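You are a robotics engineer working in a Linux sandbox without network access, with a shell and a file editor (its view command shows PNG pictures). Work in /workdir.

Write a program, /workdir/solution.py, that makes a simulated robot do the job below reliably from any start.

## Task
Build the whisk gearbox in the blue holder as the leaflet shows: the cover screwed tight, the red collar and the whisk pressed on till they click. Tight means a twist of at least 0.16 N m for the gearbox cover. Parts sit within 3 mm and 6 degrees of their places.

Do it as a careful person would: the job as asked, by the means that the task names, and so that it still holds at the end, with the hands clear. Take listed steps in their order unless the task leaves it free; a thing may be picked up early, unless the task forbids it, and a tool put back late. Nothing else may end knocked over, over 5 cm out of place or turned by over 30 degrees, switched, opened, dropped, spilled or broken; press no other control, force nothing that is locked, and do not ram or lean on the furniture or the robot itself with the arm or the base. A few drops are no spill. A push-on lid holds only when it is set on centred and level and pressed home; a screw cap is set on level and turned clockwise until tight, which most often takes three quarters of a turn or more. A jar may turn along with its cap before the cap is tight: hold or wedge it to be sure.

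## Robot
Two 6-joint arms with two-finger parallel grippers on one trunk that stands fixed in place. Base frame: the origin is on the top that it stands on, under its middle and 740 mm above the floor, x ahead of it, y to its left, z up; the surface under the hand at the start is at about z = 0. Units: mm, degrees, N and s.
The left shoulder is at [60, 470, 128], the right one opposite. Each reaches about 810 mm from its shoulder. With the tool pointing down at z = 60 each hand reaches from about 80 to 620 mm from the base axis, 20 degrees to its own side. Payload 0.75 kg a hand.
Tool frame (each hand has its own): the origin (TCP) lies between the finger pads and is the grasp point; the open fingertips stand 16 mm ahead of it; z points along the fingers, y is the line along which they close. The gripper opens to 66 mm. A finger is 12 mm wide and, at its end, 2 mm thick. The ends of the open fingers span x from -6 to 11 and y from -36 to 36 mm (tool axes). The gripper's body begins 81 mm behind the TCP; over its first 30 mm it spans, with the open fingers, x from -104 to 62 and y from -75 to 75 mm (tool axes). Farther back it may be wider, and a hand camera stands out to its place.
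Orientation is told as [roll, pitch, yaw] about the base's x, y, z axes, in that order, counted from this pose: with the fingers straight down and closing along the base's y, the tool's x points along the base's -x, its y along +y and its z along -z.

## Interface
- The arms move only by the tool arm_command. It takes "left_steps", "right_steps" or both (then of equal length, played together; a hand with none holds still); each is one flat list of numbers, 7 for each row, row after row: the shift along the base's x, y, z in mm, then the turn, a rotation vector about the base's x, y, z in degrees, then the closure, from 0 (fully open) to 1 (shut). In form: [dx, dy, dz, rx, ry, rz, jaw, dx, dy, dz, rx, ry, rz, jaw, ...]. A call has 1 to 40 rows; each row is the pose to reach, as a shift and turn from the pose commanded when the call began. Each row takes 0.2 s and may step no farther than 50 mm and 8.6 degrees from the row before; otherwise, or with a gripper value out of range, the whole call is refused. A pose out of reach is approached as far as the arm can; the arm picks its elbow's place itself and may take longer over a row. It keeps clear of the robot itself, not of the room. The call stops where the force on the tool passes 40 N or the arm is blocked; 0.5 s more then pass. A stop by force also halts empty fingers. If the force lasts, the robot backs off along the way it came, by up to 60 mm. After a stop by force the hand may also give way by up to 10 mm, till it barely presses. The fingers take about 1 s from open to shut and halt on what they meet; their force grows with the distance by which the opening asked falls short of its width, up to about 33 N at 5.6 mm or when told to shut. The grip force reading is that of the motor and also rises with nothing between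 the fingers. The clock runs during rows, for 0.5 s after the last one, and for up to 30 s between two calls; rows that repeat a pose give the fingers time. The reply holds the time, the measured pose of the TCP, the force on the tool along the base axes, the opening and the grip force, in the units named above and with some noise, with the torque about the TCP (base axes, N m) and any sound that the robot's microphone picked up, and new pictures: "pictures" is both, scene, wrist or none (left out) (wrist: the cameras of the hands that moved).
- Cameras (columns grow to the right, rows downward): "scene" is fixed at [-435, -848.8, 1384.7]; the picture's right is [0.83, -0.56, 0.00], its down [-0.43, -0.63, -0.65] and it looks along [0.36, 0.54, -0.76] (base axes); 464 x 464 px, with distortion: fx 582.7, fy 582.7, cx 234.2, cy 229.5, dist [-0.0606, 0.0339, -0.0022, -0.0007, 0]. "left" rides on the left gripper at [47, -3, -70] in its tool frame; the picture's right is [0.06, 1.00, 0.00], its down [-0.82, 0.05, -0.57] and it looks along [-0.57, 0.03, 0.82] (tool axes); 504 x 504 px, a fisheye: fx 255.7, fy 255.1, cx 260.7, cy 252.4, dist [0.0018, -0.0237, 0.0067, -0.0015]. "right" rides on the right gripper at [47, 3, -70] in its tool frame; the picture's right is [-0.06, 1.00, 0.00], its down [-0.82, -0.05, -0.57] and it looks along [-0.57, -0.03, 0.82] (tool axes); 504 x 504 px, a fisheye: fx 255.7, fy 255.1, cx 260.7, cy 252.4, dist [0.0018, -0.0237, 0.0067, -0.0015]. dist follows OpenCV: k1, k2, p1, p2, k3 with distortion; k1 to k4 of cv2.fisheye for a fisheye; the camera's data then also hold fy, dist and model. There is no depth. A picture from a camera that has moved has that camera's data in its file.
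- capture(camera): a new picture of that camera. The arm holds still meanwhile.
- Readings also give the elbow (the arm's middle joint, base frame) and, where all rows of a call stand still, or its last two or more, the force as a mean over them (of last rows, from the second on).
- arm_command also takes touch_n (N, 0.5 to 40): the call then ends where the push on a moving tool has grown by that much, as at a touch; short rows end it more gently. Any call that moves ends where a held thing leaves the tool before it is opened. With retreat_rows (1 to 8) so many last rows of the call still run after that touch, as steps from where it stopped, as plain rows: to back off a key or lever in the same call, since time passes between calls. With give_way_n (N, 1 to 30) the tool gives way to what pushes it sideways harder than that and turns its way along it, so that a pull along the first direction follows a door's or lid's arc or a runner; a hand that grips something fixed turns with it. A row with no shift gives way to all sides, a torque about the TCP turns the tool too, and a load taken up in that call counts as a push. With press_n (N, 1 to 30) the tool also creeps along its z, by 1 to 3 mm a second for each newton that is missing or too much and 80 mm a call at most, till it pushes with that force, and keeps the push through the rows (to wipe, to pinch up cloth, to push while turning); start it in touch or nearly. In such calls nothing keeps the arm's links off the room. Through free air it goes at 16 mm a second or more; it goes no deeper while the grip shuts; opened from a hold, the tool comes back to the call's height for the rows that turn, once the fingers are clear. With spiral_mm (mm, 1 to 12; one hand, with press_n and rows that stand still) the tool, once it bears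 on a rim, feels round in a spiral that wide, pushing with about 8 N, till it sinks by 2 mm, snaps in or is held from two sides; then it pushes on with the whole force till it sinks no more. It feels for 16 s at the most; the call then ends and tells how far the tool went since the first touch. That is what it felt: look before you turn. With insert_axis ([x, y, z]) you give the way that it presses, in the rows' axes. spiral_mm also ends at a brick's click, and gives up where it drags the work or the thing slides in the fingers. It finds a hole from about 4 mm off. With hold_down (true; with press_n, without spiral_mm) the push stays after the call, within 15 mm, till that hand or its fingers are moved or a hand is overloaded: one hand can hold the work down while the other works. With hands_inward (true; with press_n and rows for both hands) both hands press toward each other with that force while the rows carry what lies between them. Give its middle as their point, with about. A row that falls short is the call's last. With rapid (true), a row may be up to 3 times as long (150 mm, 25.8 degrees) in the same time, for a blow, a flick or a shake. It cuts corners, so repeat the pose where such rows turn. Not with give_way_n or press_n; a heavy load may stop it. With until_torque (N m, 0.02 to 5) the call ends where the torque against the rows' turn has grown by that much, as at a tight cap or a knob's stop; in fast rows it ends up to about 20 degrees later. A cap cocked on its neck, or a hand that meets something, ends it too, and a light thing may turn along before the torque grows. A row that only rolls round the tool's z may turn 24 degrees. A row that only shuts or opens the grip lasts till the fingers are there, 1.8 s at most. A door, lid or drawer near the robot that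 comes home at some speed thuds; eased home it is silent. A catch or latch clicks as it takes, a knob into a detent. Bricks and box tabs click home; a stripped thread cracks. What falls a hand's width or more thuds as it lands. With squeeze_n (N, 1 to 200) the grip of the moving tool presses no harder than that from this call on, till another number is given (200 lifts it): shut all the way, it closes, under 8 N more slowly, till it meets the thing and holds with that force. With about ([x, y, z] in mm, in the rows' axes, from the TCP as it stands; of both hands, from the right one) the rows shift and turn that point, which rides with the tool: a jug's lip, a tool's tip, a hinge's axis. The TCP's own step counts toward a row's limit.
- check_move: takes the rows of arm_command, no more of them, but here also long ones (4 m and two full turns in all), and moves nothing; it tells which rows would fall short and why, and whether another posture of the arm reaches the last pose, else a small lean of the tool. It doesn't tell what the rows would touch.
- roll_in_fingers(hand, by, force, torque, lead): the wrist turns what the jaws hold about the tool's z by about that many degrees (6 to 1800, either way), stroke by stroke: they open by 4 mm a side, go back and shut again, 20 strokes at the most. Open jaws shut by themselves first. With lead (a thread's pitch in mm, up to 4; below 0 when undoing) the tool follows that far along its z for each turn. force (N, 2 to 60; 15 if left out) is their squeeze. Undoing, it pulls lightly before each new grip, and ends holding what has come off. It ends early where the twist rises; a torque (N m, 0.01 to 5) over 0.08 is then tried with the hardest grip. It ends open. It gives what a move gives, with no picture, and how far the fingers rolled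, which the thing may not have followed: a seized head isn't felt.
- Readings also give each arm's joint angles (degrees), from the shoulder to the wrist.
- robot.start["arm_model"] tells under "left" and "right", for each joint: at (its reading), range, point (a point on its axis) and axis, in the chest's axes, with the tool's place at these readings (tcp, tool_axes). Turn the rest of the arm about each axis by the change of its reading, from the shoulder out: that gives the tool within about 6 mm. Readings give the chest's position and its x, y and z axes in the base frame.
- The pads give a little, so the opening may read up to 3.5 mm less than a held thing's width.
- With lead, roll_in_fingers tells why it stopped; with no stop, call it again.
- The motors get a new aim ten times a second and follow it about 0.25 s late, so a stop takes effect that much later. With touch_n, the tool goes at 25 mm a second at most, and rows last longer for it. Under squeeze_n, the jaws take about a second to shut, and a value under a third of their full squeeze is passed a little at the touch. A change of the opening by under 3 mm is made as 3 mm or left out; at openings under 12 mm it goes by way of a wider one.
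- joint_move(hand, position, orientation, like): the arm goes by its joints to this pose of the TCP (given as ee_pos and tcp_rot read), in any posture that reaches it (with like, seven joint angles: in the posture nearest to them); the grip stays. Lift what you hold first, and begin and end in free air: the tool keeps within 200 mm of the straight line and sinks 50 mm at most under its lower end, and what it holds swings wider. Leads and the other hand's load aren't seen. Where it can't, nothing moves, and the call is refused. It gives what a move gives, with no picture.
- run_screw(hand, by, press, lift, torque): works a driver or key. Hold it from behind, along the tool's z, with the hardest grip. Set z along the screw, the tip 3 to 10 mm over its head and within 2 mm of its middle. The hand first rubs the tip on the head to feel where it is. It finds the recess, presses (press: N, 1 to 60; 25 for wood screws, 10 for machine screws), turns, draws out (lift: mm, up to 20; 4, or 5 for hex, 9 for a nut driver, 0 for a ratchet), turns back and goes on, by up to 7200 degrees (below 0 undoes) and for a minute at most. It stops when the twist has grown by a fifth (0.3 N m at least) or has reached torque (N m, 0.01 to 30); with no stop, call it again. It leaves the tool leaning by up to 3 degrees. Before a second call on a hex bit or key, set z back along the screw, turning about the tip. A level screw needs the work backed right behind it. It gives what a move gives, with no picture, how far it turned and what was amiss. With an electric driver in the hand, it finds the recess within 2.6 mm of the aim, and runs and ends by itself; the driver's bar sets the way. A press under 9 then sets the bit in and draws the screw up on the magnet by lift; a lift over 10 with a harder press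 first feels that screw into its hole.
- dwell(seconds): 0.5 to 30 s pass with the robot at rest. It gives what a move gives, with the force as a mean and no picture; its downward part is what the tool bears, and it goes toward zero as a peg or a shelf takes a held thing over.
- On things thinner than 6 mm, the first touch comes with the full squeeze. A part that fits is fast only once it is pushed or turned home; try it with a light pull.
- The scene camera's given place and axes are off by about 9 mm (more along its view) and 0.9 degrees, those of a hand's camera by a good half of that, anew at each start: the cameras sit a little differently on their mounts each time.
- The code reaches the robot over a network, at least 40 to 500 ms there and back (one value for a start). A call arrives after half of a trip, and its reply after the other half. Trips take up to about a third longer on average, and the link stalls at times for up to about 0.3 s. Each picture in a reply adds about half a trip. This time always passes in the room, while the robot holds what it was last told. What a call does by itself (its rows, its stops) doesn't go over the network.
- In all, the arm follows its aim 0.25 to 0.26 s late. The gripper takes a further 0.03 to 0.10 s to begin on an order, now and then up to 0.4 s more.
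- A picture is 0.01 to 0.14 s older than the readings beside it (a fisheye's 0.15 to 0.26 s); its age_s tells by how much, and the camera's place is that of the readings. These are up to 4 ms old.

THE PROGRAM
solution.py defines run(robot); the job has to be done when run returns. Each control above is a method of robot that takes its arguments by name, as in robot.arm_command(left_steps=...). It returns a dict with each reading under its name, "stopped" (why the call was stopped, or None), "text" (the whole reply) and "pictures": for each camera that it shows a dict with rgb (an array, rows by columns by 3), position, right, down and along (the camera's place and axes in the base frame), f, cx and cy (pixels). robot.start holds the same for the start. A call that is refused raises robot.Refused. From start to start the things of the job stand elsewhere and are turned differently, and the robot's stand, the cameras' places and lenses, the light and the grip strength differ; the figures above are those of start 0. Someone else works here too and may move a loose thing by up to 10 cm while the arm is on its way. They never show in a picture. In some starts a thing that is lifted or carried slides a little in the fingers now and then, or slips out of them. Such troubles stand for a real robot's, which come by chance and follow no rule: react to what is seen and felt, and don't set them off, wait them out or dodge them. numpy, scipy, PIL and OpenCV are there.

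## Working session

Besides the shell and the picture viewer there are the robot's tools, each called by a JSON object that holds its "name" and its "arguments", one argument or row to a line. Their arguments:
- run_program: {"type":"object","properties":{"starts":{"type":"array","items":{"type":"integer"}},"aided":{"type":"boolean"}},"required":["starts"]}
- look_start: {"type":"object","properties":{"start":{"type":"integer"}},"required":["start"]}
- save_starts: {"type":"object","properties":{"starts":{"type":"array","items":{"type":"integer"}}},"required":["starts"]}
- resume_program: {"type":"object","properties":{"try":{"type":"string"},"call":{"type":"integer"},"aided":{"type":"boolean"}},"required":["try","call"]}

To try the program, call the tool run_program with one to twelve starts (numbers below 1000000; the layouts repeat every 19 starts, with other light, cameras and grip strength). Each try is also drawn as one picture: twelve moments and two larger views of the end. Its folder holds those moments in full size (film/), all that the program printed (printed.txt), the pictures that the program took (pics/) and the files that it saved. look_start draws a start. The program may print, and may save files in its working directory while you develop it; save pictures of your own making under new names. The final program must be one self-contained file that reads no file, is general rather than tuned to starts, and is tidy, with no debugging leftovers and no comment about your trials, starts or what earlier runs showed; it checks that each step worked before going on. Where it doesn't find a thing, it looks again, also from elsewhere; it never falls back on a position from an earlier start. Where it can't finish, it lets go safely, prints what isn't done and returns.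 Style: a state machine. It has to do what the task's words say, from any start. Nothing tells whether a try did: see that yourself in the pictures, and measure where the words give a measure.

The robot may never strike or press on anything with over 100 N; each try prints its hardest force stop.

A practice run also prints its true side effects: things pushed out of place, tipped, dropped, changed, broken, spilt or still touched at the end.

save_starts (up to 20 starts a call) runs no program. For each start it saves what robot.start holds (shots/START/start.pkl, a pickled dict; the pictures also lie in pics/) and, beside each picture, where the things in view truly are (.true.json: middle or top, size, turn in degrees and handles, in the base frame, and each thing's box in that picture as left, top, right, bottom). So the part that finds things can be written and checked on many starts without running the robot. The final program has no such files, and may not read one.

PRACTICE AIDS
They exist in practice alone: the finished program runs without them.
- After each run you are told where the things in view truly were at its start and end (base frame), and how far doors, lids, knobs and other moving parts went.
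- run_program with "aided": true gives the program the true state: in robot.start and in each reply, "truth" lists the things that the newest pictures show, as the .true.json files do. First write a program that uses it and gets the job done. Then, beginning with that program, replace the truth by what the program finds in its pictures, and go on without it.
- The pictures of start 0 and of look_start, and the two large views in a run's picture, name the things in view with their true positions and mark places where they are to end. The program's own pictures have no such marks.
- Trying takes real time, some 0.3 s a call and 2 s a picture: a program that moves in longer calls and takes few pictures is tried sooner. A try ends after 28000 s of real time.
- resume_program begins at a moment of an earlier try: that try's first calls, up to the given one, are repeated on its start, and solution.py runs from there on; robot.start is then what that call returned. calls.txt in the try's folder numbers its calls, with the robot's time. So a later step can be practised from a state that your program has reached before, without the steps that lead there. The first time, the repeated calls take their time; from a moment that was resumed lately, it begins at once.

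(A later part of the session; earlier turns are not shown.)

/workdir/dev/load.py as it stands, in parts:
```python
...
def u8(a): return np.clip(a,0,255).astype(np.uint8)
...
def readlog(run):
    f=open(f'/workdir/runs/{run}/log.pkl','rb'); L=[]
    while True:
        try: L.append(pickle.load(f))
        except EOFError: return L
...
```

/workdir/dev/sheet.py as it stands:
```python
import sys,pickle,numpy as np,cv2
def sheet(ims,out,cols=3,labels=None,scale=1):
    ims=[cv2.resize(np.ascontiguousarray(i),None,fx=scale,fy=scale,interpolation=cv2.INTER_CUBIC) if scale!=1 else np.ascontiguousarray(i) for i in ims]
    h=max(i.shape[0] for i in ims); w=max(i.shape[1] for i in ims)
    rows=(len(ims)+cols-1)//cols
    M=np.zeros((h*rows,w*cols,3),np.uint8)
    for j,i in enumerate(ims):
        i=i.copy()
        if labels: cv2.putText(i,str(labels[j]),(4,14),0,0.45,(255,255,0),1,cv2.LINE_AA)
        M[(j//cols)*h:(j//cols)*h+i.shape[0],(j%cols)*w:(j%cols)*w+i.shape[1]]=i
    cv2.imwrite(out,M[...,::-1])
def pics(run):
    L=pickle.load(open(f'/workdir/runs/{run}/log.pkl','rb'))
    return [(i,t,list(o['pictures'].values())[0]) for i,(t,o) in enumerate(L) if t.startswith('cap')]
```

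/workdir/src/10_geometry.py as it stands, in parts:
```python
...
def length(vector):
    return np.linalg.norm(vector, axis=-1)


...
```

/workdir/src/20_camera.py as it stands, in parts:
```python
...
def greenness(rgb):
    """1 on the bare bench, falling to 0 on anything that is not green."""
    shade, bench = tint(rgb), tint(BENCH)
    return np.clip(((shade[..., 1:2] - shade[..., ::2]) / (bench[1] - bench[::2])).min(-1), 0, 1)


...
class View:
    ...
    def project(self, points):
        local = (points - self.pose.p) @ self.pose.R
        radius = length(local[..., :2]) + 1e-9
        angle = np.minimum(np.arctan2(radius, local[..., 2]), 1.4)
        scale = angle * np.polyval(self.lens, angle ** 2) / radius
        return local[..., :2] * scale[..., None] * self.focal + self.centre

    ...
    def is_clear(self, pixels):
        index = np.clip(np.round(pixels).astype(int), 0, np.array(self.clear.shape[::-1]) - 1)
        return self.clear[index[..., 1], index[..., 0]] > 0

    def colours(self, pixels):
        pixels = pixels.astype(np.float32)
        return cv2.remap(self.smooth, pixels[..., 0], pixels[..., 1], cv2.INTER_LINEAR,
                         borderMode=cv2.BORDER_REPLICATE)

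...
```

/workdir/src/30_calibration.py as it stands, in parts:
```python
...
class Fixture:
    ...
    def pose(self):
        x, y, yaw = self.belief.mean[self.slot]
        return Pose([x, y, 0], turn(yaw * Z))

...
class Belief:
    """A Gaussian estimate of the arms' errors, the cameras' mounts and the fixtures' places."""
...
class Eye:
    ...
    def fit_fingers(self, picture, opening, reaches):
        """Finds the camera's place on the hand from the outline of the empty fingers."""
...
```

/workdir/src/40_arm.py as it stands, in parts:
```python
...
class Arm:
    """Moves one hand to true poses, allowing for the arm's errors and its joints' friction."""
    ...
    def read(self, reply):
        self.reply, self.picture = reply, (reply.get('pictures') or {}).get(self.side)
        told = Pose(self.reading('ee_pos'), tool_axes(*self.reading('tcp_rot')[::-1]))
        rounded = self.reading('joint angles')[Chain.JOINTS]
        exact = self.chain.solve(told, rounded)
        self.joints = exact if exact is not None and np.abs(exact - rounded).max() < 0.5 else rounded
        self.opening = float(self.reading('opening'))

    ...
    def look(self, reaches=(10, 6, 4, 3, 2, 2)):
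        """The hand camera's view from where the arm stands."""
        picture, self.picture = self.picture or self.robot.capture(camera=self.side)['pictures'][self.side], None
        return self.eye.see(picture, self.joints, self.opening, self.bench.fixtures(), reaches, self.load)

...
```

{"name": "run_program", "arguments": {
  "starts": [0,1,2,3,4,5,6,7,8,9]
}}

```text
start 0: the program ran to its end; ended at 10 s after 8 calls; force stops 0; side effects: none; picture: runs/014_start0/film.png
truly, at the start (base frame, mm): brass pinion middle [438.0, 190.0, 9.0], turned 21.0 degrees; yellow bell gear middle [124.0, -207.0, 17.0], turned -64.0 degrees; pin deck middle [168.0, -297.0, 17.0], turned -64.0 degrees; spindle gear middle [210.0, -165.0, 24.0], turned -64.0 degrees; brass bush middle [348.0, 318.0, 9.0], turned -83.0 degrees; spindle bearing middle [356.0, 253.0, 8.0], turned -83.0 degrees; white planet gear middle [225.0, 304.0, 9.0], turned -83.0 degrees; black planet gear middle [287.0, 311.0, 9.0], turned -83.0 degrees; white planet gear middle [233.0, 239.0, 9.0], turned -83.0 degrees; black planet gear middle [294.0, 246.0, 9.0], turned -83.0 degrees; white planet gear middle [240.0, 174.0, 9.0], turned -83.0 degrees; black planet gear middle [302.0, 182.0, 9.0], turned -83.0 degrees; gearbox cover middle [254.0, -255.0, 38.0], turned -64.0 degrees; nose collar middle [363.0, 189.0, 9.0], turned -83.0 degrees; wire whisk middle [388.0, -29.0, 23.0], turned -51.0 degrees; blue gear tray middle [294.0, 246.0, 8.0], turned -83.0 degrees
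truly, at the end (base frame, mm): brass pinion middle [438.0, 190.0, 9.0], turned 21.0 degrees; yellow bell gear middle [124.0, -207.0, 17.0], turned -64.0 degrees; pin deck middle [168.0, -297.0, 17.0], turned -64.0 degrees; spindle gear middle [210.0, -165.0, 24.0], turned -64.0 degrees; brass bush middle [348.0, 318.0, 9.0], turned -83.0 degrees; spindle bearing middle [356.0, 253.0, 8.0], turned -83.0 degrees; white planet gear middle [225.0, 304.0, 9.0], turned -83.0 degrees; black planet gear middle [287.0, 311.0, 9.0], turned -83.0 degrees; white planet gear middle [233.0, 239.0, 9.0], turned -83.0 degrees; black planet gear middle [294.0, 246.0, 9.0], turned -83.0 degrees; white planet gear middle [240.0, 174.0, 9.0], turned -83.0 degrees; black planet gear middle [302.0, 182.0, 9.0], turned -83.0 degrees; gearbox cover middle [254.0, -255.0, 38.0], turned -64.0 degrees; nose collar middle [363.0, 189.0, 9.0], turned -83.0 degrees; white gear tray middle [187.0, -232.0, 8.0], turned -64.0 degrees; blue gear tray middle [294.0, 246.0, 8.0], turned -83.0 degrees

start 1: the program ran to its end; ended at 10 s after 8 calls; force stops 0; side effects: none; picture: runs/014_start1/film.png
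truly, at the start (base frame, mm): brass pinion middle [413.0, -211.0, 9.0], turned 154.0 degrees; yellow bell gear middle [208.0, -237.0, 17.0], turned -101.0 degrees; pin deck middle [189.0, -335.0, 17.0], turned -101.0 degrees; spindle gear middle [301.0, -255.0, 24.0], turned -101.0 degrees; brass bush middle [248.0, 237.0, 9.0], turned -123.0 degrees; spindle bearing middle [212.0, 183.0, 8.0], turned -123.0 degrees; white planet gear middle [143.0, 305.0, 9.0], turned -123.0 degrees; black planet gear middle [196.0, 271.0, 9.0], turned -123.0 degrees; white planet gear middle [108.0, 250.0, 9.0], turned -123.0 degrees; black planet gear middle [160.0, 216.0, 9.0], turned -123.0 degrees; white planet gear middle [73.0, 196.0, 9.0], turned -123.0 degrees; black planet gear middle [125.0, 162.0, 9.0], turned -123.0 degrees; gearbox cover middle [282.0, -353.0, 38.0], turned -101.0 degrees; nose collar middle [177.0, 128.0, 9.0], turned -123.0 degrees; wire whisk middle [291.0, -158.0, 15.0], turned -104.0 degrees; gear base middle [200.0, -40.0, 26.0], turned -90.0 degrees
truly, at the end (base frame, mm): brass pinion middle [413.0, -211.0, 9.0], turned 154.0 degrees; yellow bell gear middle [208.0, -237.0, 17.0], turned -101.0 degrees; pin deck middle [189.0, -335.0, 17.0], turned -101.0 degrees; spindle gear middle [301.0, -255.0, 24.0], turned -101.0 degrees; brass bush middle [248.0, 237.0, 9.0], turned -123.0 degrees; spindle bearing middle [212.0, 183.0, 8.0], turned -123.0 degrees; white planet gear middle [143.0, 305.0, 9.0], turned -123.0 degrees; black planet gear middle [196.0, 271.0, 9.0], turned -123.0 degrees; white planet gear middle [108.0, 250.0, 9.0], turned -123.0 degrees; black planet gear middle [160.0, 216.0, 9.0], turned -123.0 degrees; white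 planet gear middle [73.0, 196.0, 9.0], turned -123.0 degrees; black planet gear middle [125.0, 162.0, 9.0], turned -123.0 degrees; gearbox cover middle [282.0, -353.0, 38.0], turned -101.0 degrees; nose collar middle [177.0, 128.0, 9.0], turned -123.0 degrees; wire whisk middle [291.0, -158.0, 15.0], turned -104.0 degrees; blue gear tray middle [160.0, 216.0, 8.0], turned -123.0 degrees

start 2: the program ran to its end; ended at 10 s after 8 calls; force stops 0; side effects: none; picture: runs/014_start2/film.png
truly, at the start (base frame, mm): brass pinion middle [162.0, -147.0, 9.0], turned -139.0 degrees; yellow bell gear middle [258.0, -210.0, 17.0], turned -85.0 degrees; pin deck middle [266.0, -310.0, 17.0], turned -85.0 degrees; spindle gear middle [352.0, -202.0, 24.0], turned -85.0 degrees; brass bush middle [337.0, 323.0, 9.0], turned -92.0 degrees; spindle bearing middle [334.0, 258.0, 8.0], turned -92.0 degrees; white planet gear middle [213.0, 328.0, 9.0], turned -92.0 degrees; black planet gear middle [275.0, 326.0, 9.0], turned -92.0 degrees; white planet gear middle [210.0, 263.0, 9.0], turned -92.0 degrees; black planet gear middle [272.0, 261.0, 9.0], turned -92.0 degrees; white planet gear middle [208.0, 198.0, 9.0], turned -92.0 degrees; black planet gear middle [270.0, 196.0, 9.0], turned -92.0 degrees; gearbox cover middle [361.0, -302.0, 38.0], turned -85.0 degrees; nose collar middle [332.0, 194.0, 9.0], turned -92.0 degrees; wire whisk middle [358.0, 39.0, 15.0], turned -91.0 degrees; white gear tray middle [307.0, -256.0, 8.0], turned -85.0 degrees
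truly, at the end (base frame, mm): brass pinion middle [162.0, -147.0, 9.0], turned -139.0 degrees; yellow bell gear middle [258.0, -210.0, 17.0], turned -85.0 degrees; pin deck middle [266.0, -310.0, 17.0], turned -85.0 degrees; spindle gear middle [352.0, -202.0, 24.0], turned -85.0 degrees; brass bush middle [337.0, 323.0, 9.0], turned -92.0 degrees; spindle bearing middle [334.0, 258.0, 8.0], turned -92.0 degrees; white planet gear middle [213.0, 328.0, 9.0], turned -92.0 degrees; black planet gear middle [275.0, 326.0, 9.0], turned -92.0 degrees; white planet gear middle [210.0, 263.0, 9.0], turned -92.0 degrees; black planet gear middle [272.0, 261.0, 9.0], turned -92.0 degrees; white planet gear middle [208.0, 198.0, 9.0], turned -92.0 degrees; black planet gear middle [270.0, 196.0, 9.0], turned -92.0 degrees; gearbox cover middle [361.0, -302.0, 38.0], turned -85.0 degrees; nose collar middle [332.0, 194.0, 9.0], turned -92.0 degrees; wire whisk middle [358.0, 39.0, 15.0], turned -91.0 degrees; blue gear tray middle [272.0, 261.0, 8.0], turned -92.0 degrees

start 3: the program ran to its end; ended at 12 s after 8 calls; force stops 0; side effects: none; picture: runs/014_start3/film.png
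truly, at the start (base frame, mm): brass pinion middle [322.0, -48.0, 9.0], turned -71.0 degrees; yellow bell gear middle [194.0, -212.0, 17.0], turned -87.0 degrees; pin deck middle [199.0, -312.0, 17.0], turned -87.0 degrees; spindle gear middle [289.0, -207.0, 24.0], turned -87.0 degrees; brass bush middle [315.0, 363.0, 9.0], turned -83.0 degrees; spindle bearing middle [324.0, 298.0, 8.0], turned -83.0 degrees; white planet gear middle [193.0, 347.0, 9.0], turned -83.0 degrees; black planet gear middle [254.0, 355.0, 9.0], turned -83.0 degrees; white planet gear middle [201.0, 282.0, 9.0], turned -83.0 degrees; black planet gear middle [262.0, 290.0, 9.0], turned -83.0 degrees; white planet gear middle [209.0, 218.0, 9.0], turned -83.0 degrees; black planet gear middle [271.0, 226.0, 9.0], turned -83.0 degrees; gearbox cover middle [294.0, -307.0, 38.0], turned -87.0 degrees; nose collar middle [332.0, 234.0, 9.0], turned -83.0 degrees; wire whisk middle [299.0, 115.0, 15.0], turned -125.0 degrees; blue gear tray middle [262.0, 290.0, 8.0], turned -83.0 degrees
truly, at the end (base frame, mm): brass pinion middle [322.0, -48.0, 9.0], turned -71.0 degrees; yellow bell gear middle [194.0, -212.0, 17.0], turned -87.0 degrees; pin deck middle [199.0, -312.0, 17.0], turned -87.0 degrees; spindle gear middle [289.0, -207.0, 24.0], turned -87.0 degrees; brass bush middle [315.0, 363.0, 9.0], turned -83.0 degrees; spindle bearing middle [324.0, 298.0, 8.0], turned -83.0 degrees; white planet gear middle [193.0, 347.0, 9.0], turned -83.0 degrees; black planet gear middle [254.0, 355.0, 9.0], turned -83.0 degrees; white planet gear middle [201.0, 282.0, 9.0], turned -83.0 degrees; black planet gear middle [262.0, 290.0, 9.0], turned -83.0 degrees; white planet gear middle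 [209.0, 218.0, 9.0], turned -83.0 degrees; black planet gear middle [271.0, 226.0, 9.0], turned -83.0 degrees; gearbox cover middle [294.0, -307.0, 38.0], turned -87.0 degrees; nose collar middle [332.0, 234.0, 9.0], turned -83.0 degrees; wire whisk middle [299.0, 115.0, 15.0], turned -125.0 degrees; white gear tray middle [241.0, -260.0, 8.0], turned -87.0 degrees

start 4: the program ran to its end; ended at 11 s after 8 calls; force stops 0; side effects: none; picture: runs/014_start4/film.png
truly, at the start (base frame, mm): brass pinion middle [225.0, -57.0, 9.0], turned 141.0 degrees; yellow bell gear middle [171.0, -210.0, 17.0], turned -100.0 degrees; pin deck middle [153.0, -308.0, 17.0], turned -100.0 degrees; spindle gear middle [264.0, -226.0, 24.0], turned -100.0 degrees; brass bush middle [325.0, 286.0, 9.0], turned -98.0 degrees; spindle bearing middle [316.0, 221.0, 8.0], turned -98.0 degrees; white planet gear middle [202.0, 302.0, 9.0], turned -98.0 degrees; black planet gear middle [263.0, 294.0, 9.0], turned -98.0 degrees; white planet gear middle [193.0, 238.0, 9.0], turned -98.0 degrees; black planet gear middle [254.0, 230.0, 9.0], turned -98.0 degrees; white planet gear middle [184.0, 174.0, 9.0], turned -98.0 degrees; black planet gear middle [246.0, 165.0, 9.0], turned -98.0 degrees; gearbox cover middle [247.0, -325.0, 38.0], turned -100.0 degrees; nose collar middle [307.0, 157.0, 9.0], turned -98.0 degrees; wire whisk middle [284.0, -37.0, 24.0], turned 18.0 degrees; leaflet middle [520.0, -33.0, 133.0], turned -81.0 degrees
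truly, at the end (base frame, mm): brass pinion middle [225.0, -57.0, 9.0], turned 141.0 degrees; yellow bell gear middle [171.0, -210.0, 17.0], turned -100.0 degrees; pin deck middle [153.0, -308.0, 17.0], turned -100.0 degrees; spindle gear middle [264.0, -226.0, 24.0], turned -100.0 degrees; brass bush middle [325.0, 286.0, 9.0], turned -98.0 degrees; spindle bearing middle [316.0, 221.0, 8.0], turned -98.0 degrees; white planet gear middle [202.0, 302.0, 9.0], turned -98.0 degrees; black planet gear middle [263.0, 294.0, 9.0], turned -98.0 degrees; white planet gear middle [193.0, 238.0, 9.0], turned -98.0 degrees; black planet gear middle [254.0, 230.0, 9.0], turned -98.0 degrees; white planet gear middle [184.0, 174.0, 9.0], turned -98.0 degrees; black planet gear middle [246.0, 165.0, 9.0], turned -98.0 degrees; gearbox cover middle [247.0, -325.0, 38.0], turned -100.0 degrees; nose collar middle [307.0, 157.0, 9.0], turned -98.0 degrees; wire whisk middle [284.0, -37.0, 24.0], turned 18.0 degrees; white gear tray middle [206.0, -267.0, 8.0], turned -100.0 degrees

start 5: the program ran to its end; ended at 9 s after 8 calls; force stops 0; side effects: none; picture: runs/014_start5/film.png
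truly, at the start (base frame, mm): brass pinion middle [461.0, 98.0, 9.0], turned 29.0 degrees; yellow bell gear middle [188.0, -182.0, 17.0], turned -109.0 degrees; pin deck middle [156.0, -276.0, 17.0], turned -109.0 degrees; spindle gear middle [278.0, -212.0, 24.0], turned -109.0 degrees; brass bush middle [217.0, 325.0, 9.0], turned -72.0 degrees; spindle bearing middle [237.0, 263.0, 8.0], turned -72.0 degrees; white planet gear middle [99.0, 286.0, 9.0], turned -72.0 degrees; black planet gear middle [158.0, 306.0, 9.0], turned -72.0 degrees; white planet gear middle [119.0, 224.0, 9.0], turned -72.0 degrees; black planet gear middle [178.0, 244.0, 9.0], turned -72.0 degrees; white planet gear middle [140.0, 163.0, 9.0], turned -72.0 degrees; black planet gear middle [199.0, 182.0, 9.0], turned -72.0 degrees; gearbox cover middle [246.0, -307.0, 38.0], turned -109.0 degrees; nose collar middle [258.0, 201.0, 9.0], turned -72.0 degrees; wire whisk middle [347.0, -44.0, 24.0], turned 61.0 degrees; gear base middle [250.0, 10.0, 26.0], turned -90.0 degrees
truly, at the end (base frame, mm): brass pinion middle [461.0, 98.0, 9.0], turned 29.0 degrees; yellow bell gear middle [188.0, -182.0, 17.0], turned -109.0 degrees; pin deck middle [156.0, -276.0, 17.0], turned -109.0 degrees; spindle gear middle [278.0, -212.0, 24.0], turned -109.0 degrees; brass bush middle [217.0, 325.0, 9.0], turned -72.0 degrees; spindle bearing middle [237.0, 263.0, 8.0], turned -72.0 degrees; white planet gear middle [99.0, 286.0, 9.0], turned -72.0 degrees; black planet gear middle [158.0, 306.0, 9.0], turned -72.0 degrees; white planet gear middle [119.0, 224.0, 9.0], turned -72.0 degrees; black planet gear middle [178.0, 244.0, 9.0], turned -72.0 degrees; white planet gear middle [140.0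, 163.0, 9.0], turned -72.0 degrees; black planet gear middle [199.0, 182.0, 9.0], turned -72.0 degrees; gearbox cover middle [246.0, -307.0, 38.0], turned -109.0 degrees; nose collar middle [258.0, 201.0, 9.0], turned -72.0 degrees; wire whisk middle [347.0, -44.0, 24.0], turned 61.0 degrees; white gear tray middle [215.0, -244.0, 8.0], turned -109.0 degrees

start 6: the program ran to its end; ended at 11 s after 8 calls; force stops 0; side effects: none; picture: runs/014_start6/film.png
truly, at the start (base frame, mm): brass pinion middle [377.0, 267.0, 9.0], turned 56.0 degrees; yellow bell gear middle [188.0, -247.0, 17.0], turned -82.0 degrees; pin deck middle [201.0, -346.0, 17.0], turned -82.0 degrees; spindle gear middle [282.0, -234.0, 24.0], turned -82.0 degrees; brass bush middle [267.0, 309.0, 9.0], turned -79.0 degrees; spindle bearing middle [280.0, 246.0, 8.0], turned -79.0 degrees; white planet gear middle [146.0, 285.0, 9.0], turned -79.0 degrees; black planet gear middle [206.0, 297.0, 9.0], turned -79.0 degrees; white planet gear middle [158.0, 221.0, 9.0], turned -79.0 degrees; black planet gear middle [219.0, 233.0, 9.0], turned -79.0 degrees; white planet gear middle [171.0, 157.0, 9.0], turned -79.0 degrees; black planet gear middle [232.0, 170.0, 9.0], turned -79.0 degrees; gearbox cover middle [296.0, -333.0, 38.0], turned -82.0 degrees; nose collar middle [293.0, 182.0, 9.0], turned -79.0 degrees; wire whisk middle [175.0, -121.0, 15.0], turned -132.0 degrees; whisk block middle [325.0, -40.0, 9.0], turned -90.0 degrees
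truly, at the end (base frame, mm): brass pinion middle [377.0, 267.0, 9.0], turned 56.0 degrees; yellow bell gear middle [188.0, -247.0, 17.0], turned -82.0 degrees; pin deck middle [201.0, -346.0, 17.0], turned -82.0 degrees; spindle gear middle [282.0, -234.0, 24.0], turned -82.0 degrees; brass bush middle [267.0, 309.0, 9.0], turned -79.0 degrees; spindle bearing middle [280.0, 246.0, 8.0], turned -79.0 degrees; white planet gear middle [146.0, 285.0, 9.0], turned -79.0 degrees; black planet gear middle [206.0, 297.0, 9.0], turned -79.0 degrees; white planet gear middle [158.0, 221.0, 9.0], turned -79.0 degrees; black planet gear middle [219.0, 233.0, 9.0], turned -79.0 degrees; white planet gear middle [171.0, 157.0, 9.0], turned -79.0 degrees; black planet gear middle [232.0, 170.0, 9.0], turned -79.0 degrees; gearbox cover middle [296.0, -333.0, 38.0], turned -82.0 degrees; nose collar middle [293.0, 182.0, 9.0], turned -79.0 degrees; wire whisk middle [175.0, -121.0, 15.0], turned -132.0 degrees; blue gear tray middle [219.0, 233.0, 8.0], turned -79.0 degrees

start 7: the program ran to its end; ended at 11 s after 8 calls; force stops 0; side effects: none; picture: runs/014_start7/film.png
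truly, at the start (base frame, mm): brass pinion middle [298.0, 62.0, 9.0], turned 93.0 degrees; yellow bell gear middle [225.0, -177.0, 17.0], turned -126.0 degrees; pin deck middle [166.0, -257.0, 17.0], turned -126.0 degrees; spindle gear middle [302.0, -233.0, 24.0], turned -126.0 degrees; brass bush middle [372.0, 300.0, 9.0], turned -90.0 degrees; spindle bearing middle [372.0, 235.0, 8.0], turned -90.0 degrees; white planet gear middle [248.0, 300.0, 9.0], turned -90.0 degrees; black planet gear middle [310.0, 300.0, 9.0], turned -90.0 degrees; white planet gear middle [248.0, 235.0, 9.0], turned -90.0 degrees; black planet gear middle [310.0, 235.0, 9.0], turned -90.0 degrees; white planet gear middle [248.0, 170.0, 9.0], turned -90.0 degrees; black planet gear middle [310.0, 170.0, 9.0], turned -90.0 degrees; gearbox cover middle [243.0, -313.0, 38.0], turned -126.0 degrees; nose collar middle [372.0, 170.0, 9.0], turned -90.0 degrees; wire whisk middle [126.0, 12.0, 15.0], turned 158.0 degrees; blue gear tray middle [310.0, 235.0, 8.0], turned -90.0 degrees
truly, at the end (base frame, mm): brass pinion middle [298.0, 62.0, 9.0], turned 93.0 degrees; yellow bell gear middle [225.0, -177.0, 17.0], turned -126.0 degrees; pin deck middle [166.0, -257.0, 17.0], turned -126.0 degrees; spindle gear middle [302.0, -233.0, 24.0], turned -126.0 degrees; brass bush middle [372.0, 300.0, 9.0], turned -90.0 degrees; spindle bearing middle [372.0, 235.0, 8.0], turned -90.0 degrees; white planet gear middle [248.0, 300.0, 9.0], turned -90.0 degrees; black planet gear middle [310.0, 300.0, 9.0], turned -90.0 degrees; white planet gear middle [248.0, 235.0, 9.0], turned -90.0 degrees; black planet gear middle [310.0, 235.0, 9.0], turned -90.0 degrees; white planet gear middle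 [248.0, 170.0, 9.0], turned -90.0 degrees; black planet gear middle [310.0, 170.0, 9.0], turned -90.0 degrees; gearbox cover middle [243.0, -313.0, 38.0], turned -126.0 degrees; nose collar middle [372.0, 170.0, 9.0], turned -90.0 degrees; wire whisk middle [126.0, 12.0, 15.0], turned 158.0 degrees; white gear tray middle [232.0, -244.0, 8.0], turned -126.0 degrees

start 8: the program ran to its end; ended at 13 s after 8 calls; force stops 0; side effects: none; picture: runs/014_start8/film.png
truly, at the start (base frame, mm): brass pinion middle [123.0, -81.0, 9.0], turned 138.0 degrees; yellow bell gear middle [267.0, -314.0, 17.0], turned -79.0 degrees; pin deck middle [286.0, -412.0, 17.0], turned -79.0 degrees; spindle gear middle [361.0, -297.0, 24.0], turned -79.0 degrees; brass bush middle [340.0, 240.0, 9.0], turned -92.0 degrees; spindle bearing middle [337.0, 175.0, 8.0], turned -92.0 degrees; white planet gear middle [216.0, 246.0, 9.0], turned -92.0 degrees; black planet gear middle [278.0, 243.0, 9.0], turned -92.0 degrees; white planet gear middle [213.0, 181.0, 9.0], turned -92.0 degrees; black planet gear middle [275.0, 178.0, 9.0], turned -92.0 degrees; white planet gear middle [211.0, 116.0, 9.0], turned -92.0 degrees; black planet gear middle [273.0, 113.0, 9.0], turned -92.0 degrees; gearbox cover middle [379.0, -395.0, 38.0], turned -79.0 degrees; nose collar middle [335.0, 110.0, 9.0], turned -92.0 degrees; wire whisk middle [21.0, -205.0, 15.0], turned -168.0 degrees; blue gear tray middle [275.0, 178.0, 8.0], turned -92.0 degrees
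truly, at the end (base frame, mm): brass pinion middle [123.0, -81.0, 9.0], turned 138.0 degrees; yellow bell gear middle [267.0, -314.0, 17.0], turned -79.0 degrees; pin deck middle [286.0, -412.0, 17.0], turned -79.0 degrees; spindle gear middle [361.0, -297.0, 24.0], turned -79.0 degrees; brass bush middle [340.0, 240.0, 9.0], turned -92.0 degrees; spindle bearing middle [337.0, 175.0, 8.0], turned -92.0 degrees; white planet gear middle [216.0, 246.0, 9.0], turned -92.0 degrees; black planet gear middle [278.0, 243.0, 9.0], turned -92.0 degrees; white planet gear middle [213.0, 181.0, 9.0], turned -92.0 degrees; black planet gear middle [275.0, 178.0, 9.0], turned -92.0 degrees; white planet gear middle [211.0, 116.0, 9.0], turned -92.0 degrees; black planet gear middle [273.0, 113.0, 9.0], turned -92.0 degrees; gearbox cover middle [379.0, -395.0, 38.0], turned -79.0 degrees; nose collar middle [335.0, 110.0, 9.0], turned -92.0 degrees; wire whisk middle [21.0, -205.0, 15.0], turned -168.0 degrees; blue gear tray middle [275.0, 178.0, 8.0], turned -92.0 degrees

start 9: the program ran to its end; ended at 9 s after 8 calls; force stops 0; side effects: none; picture: runs/014_start9/film.png
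truly, at the start (base frame, mm): brass pinion middle [157.0, 64.0, 9.0], turned 10.0 degrees; yellow bell gear middle [159.0, -164.0, 17.0], turned -112.0 degrees; pin deck middle [122.0, -257.0, 17.0], turned -112.0 degrees; spindle gear middle [247.0, -199.0, 24.0], turned -112.0 degrees; brass bush middle [394.0, 327.0, 9.0], turned -105.0 degrees; spindle bearing middle [377.0, 264.0, 8.0], turned -105.0 degrees; white planet gear middle [274.0, 360.0, 9.0], turned -105.0 degrees; black planet gear middle [334.0, 343.0, 9.0], turned -105.0 degrees; white planet gear middle [257.0, 297.0, 9.0], turned -105.0 degrees; black planet gear middle [317.0, 281.0, 9.0], turned -105.0 degrees; white planet gear middle [240.0, 234.0, 9.0], turned -105.0 degrees; black planet gear middle [299.0, 218.0, 9.0], turned -105.0 degrees; gearbox cover middle [210.0, -292.0, 38.0], turned -112.0 degrees; nose collar middle [359.0, 201.0, 9.0], turned -105.0 degrees; wire whisk middle [401.0, 27.0, 23.0], turned -23.0 degrees; whisk block middle [348.0, 20.0, 9.0], turned -84.0 degrees
truly, at the end (base frame, mm): brass pinion middle [157.0, 64.0, 9.0], turned 10.0 degrees; yellow bell gear middle [159.0, -164.0, 17.0], turned -112.0 degrees; pin deck middle [122.0, -257.0, 17.0], turned -112.0 degrees; spindle gear middle [247.0, -199.0, 24.0], turned -112.0 degrees; brass bush middle [394.0, 327.0, 9.0], turned -105.0 degrees; spindle bearing middle [377.0, 264.0, 8.0], turned -105.0 degrees; white planet gear middle [274.0, 360.0, 9.0], turned -105.0 degrees; black planet gear middle [334.0, 343.0, 9.0], turned -105.0 degrees; white planet gear middle [257.0, 297.0, 9.0], turned -105.0 degrees; black planet gear middle [317.0, 281.0, 9.0], turned -105.0 degrees; white planet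 gear middle [240.0, 234.0, 9.0], turned -105.0 degrees; black planet gear middle [299.0, 218.0, 9.0], turned -105.0 degrees; gearbox cover middle [210.0, -292.0, 38.0], turned -112.0 degrees; nose collar middle [359.0, 201.0, 9.0], turned -105.0 degrees; wire whisk middle [401.0, 27.0, 23.0], turned -23.0 degrees; white gear tray middle [182.0, -227.0, 8.0], turned -112.0 degrees
```

```bash
cd /workdir; cat > src/55_map.py <<'E'
# ---------------------------------------------------------------- the bench from above

class Map:
    """Views laid onto a level plane; each cell comes from the view that shows it best."""

    CELL = 1.5
    GRID = np.stack(np.meshgrid(np.arange(-120, 580, CELL), np.arange(-540, 540, CELL), [0.0], indexing='ij'), -1)[:, :, 0]

    def __init__(self, views, height):
        points = self.GRID + height * Z
        self.rgb, self.sharpness = np.zeros(points.shape, np.float32), np.zeros(points.shape[:2])
        for view in views:
            pixels = view.project(points)
            sharpness = view.is_clear(pixels) * (view.pose.p[2] - height) / length(points - view.pose.p) ** 2
            better = sharpness > self.sharpness
            self.rgb[better], self.sharpness[better] = view.colours(pixels)[better], sharpness[better]
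        self.seen = self.sharpness > 0
        self.bare = np.clip(2 * greenness(self.rgb) - 0.3, 0, 1)
E
cd dev; cat > t_map.py <<'E'
from load import *
import time
class B0:
    def __init__(s): s.belief=Belief()
    def fixtures(s): return []
class R0:
    def __init__(s,st): s.start=st
def views(n):
    L=readlog(f'014_start{n}'); b=B0(); R=R0(L[0][2]); A={s:Arm(R,s,b) for s in('left','right')}; V=[]
    for s,a in A.items(): a.eye.fit_fingers(a.picture,a.opening,(25,20,15,10,6,4,3,2,2)); V.append(a.look(()) if 0 else a.look((2,)))
    for name,k,o in L[1:]:
        for s in o.get('pictures') or {}: A[s].read(o); V.append(A[s].look((2,)))
    return V
if __name__=='__main__':
    ims=[]
    for n in (0,1,4,6,7,8):
        V=views(n); t=time.time(); M=Map(V,12); print(time.time()-t); ims.append(u8(M.rgb)[::-1,::-1])
    sheet(ims,'/workdir/v/a.png',2)
E
python t_map.py
```

```text
0.29918861389160156
0.30806589126586914
0.2835237979888916
0.3037700653076172
0.3193233013153076
0.2921590805053711
```

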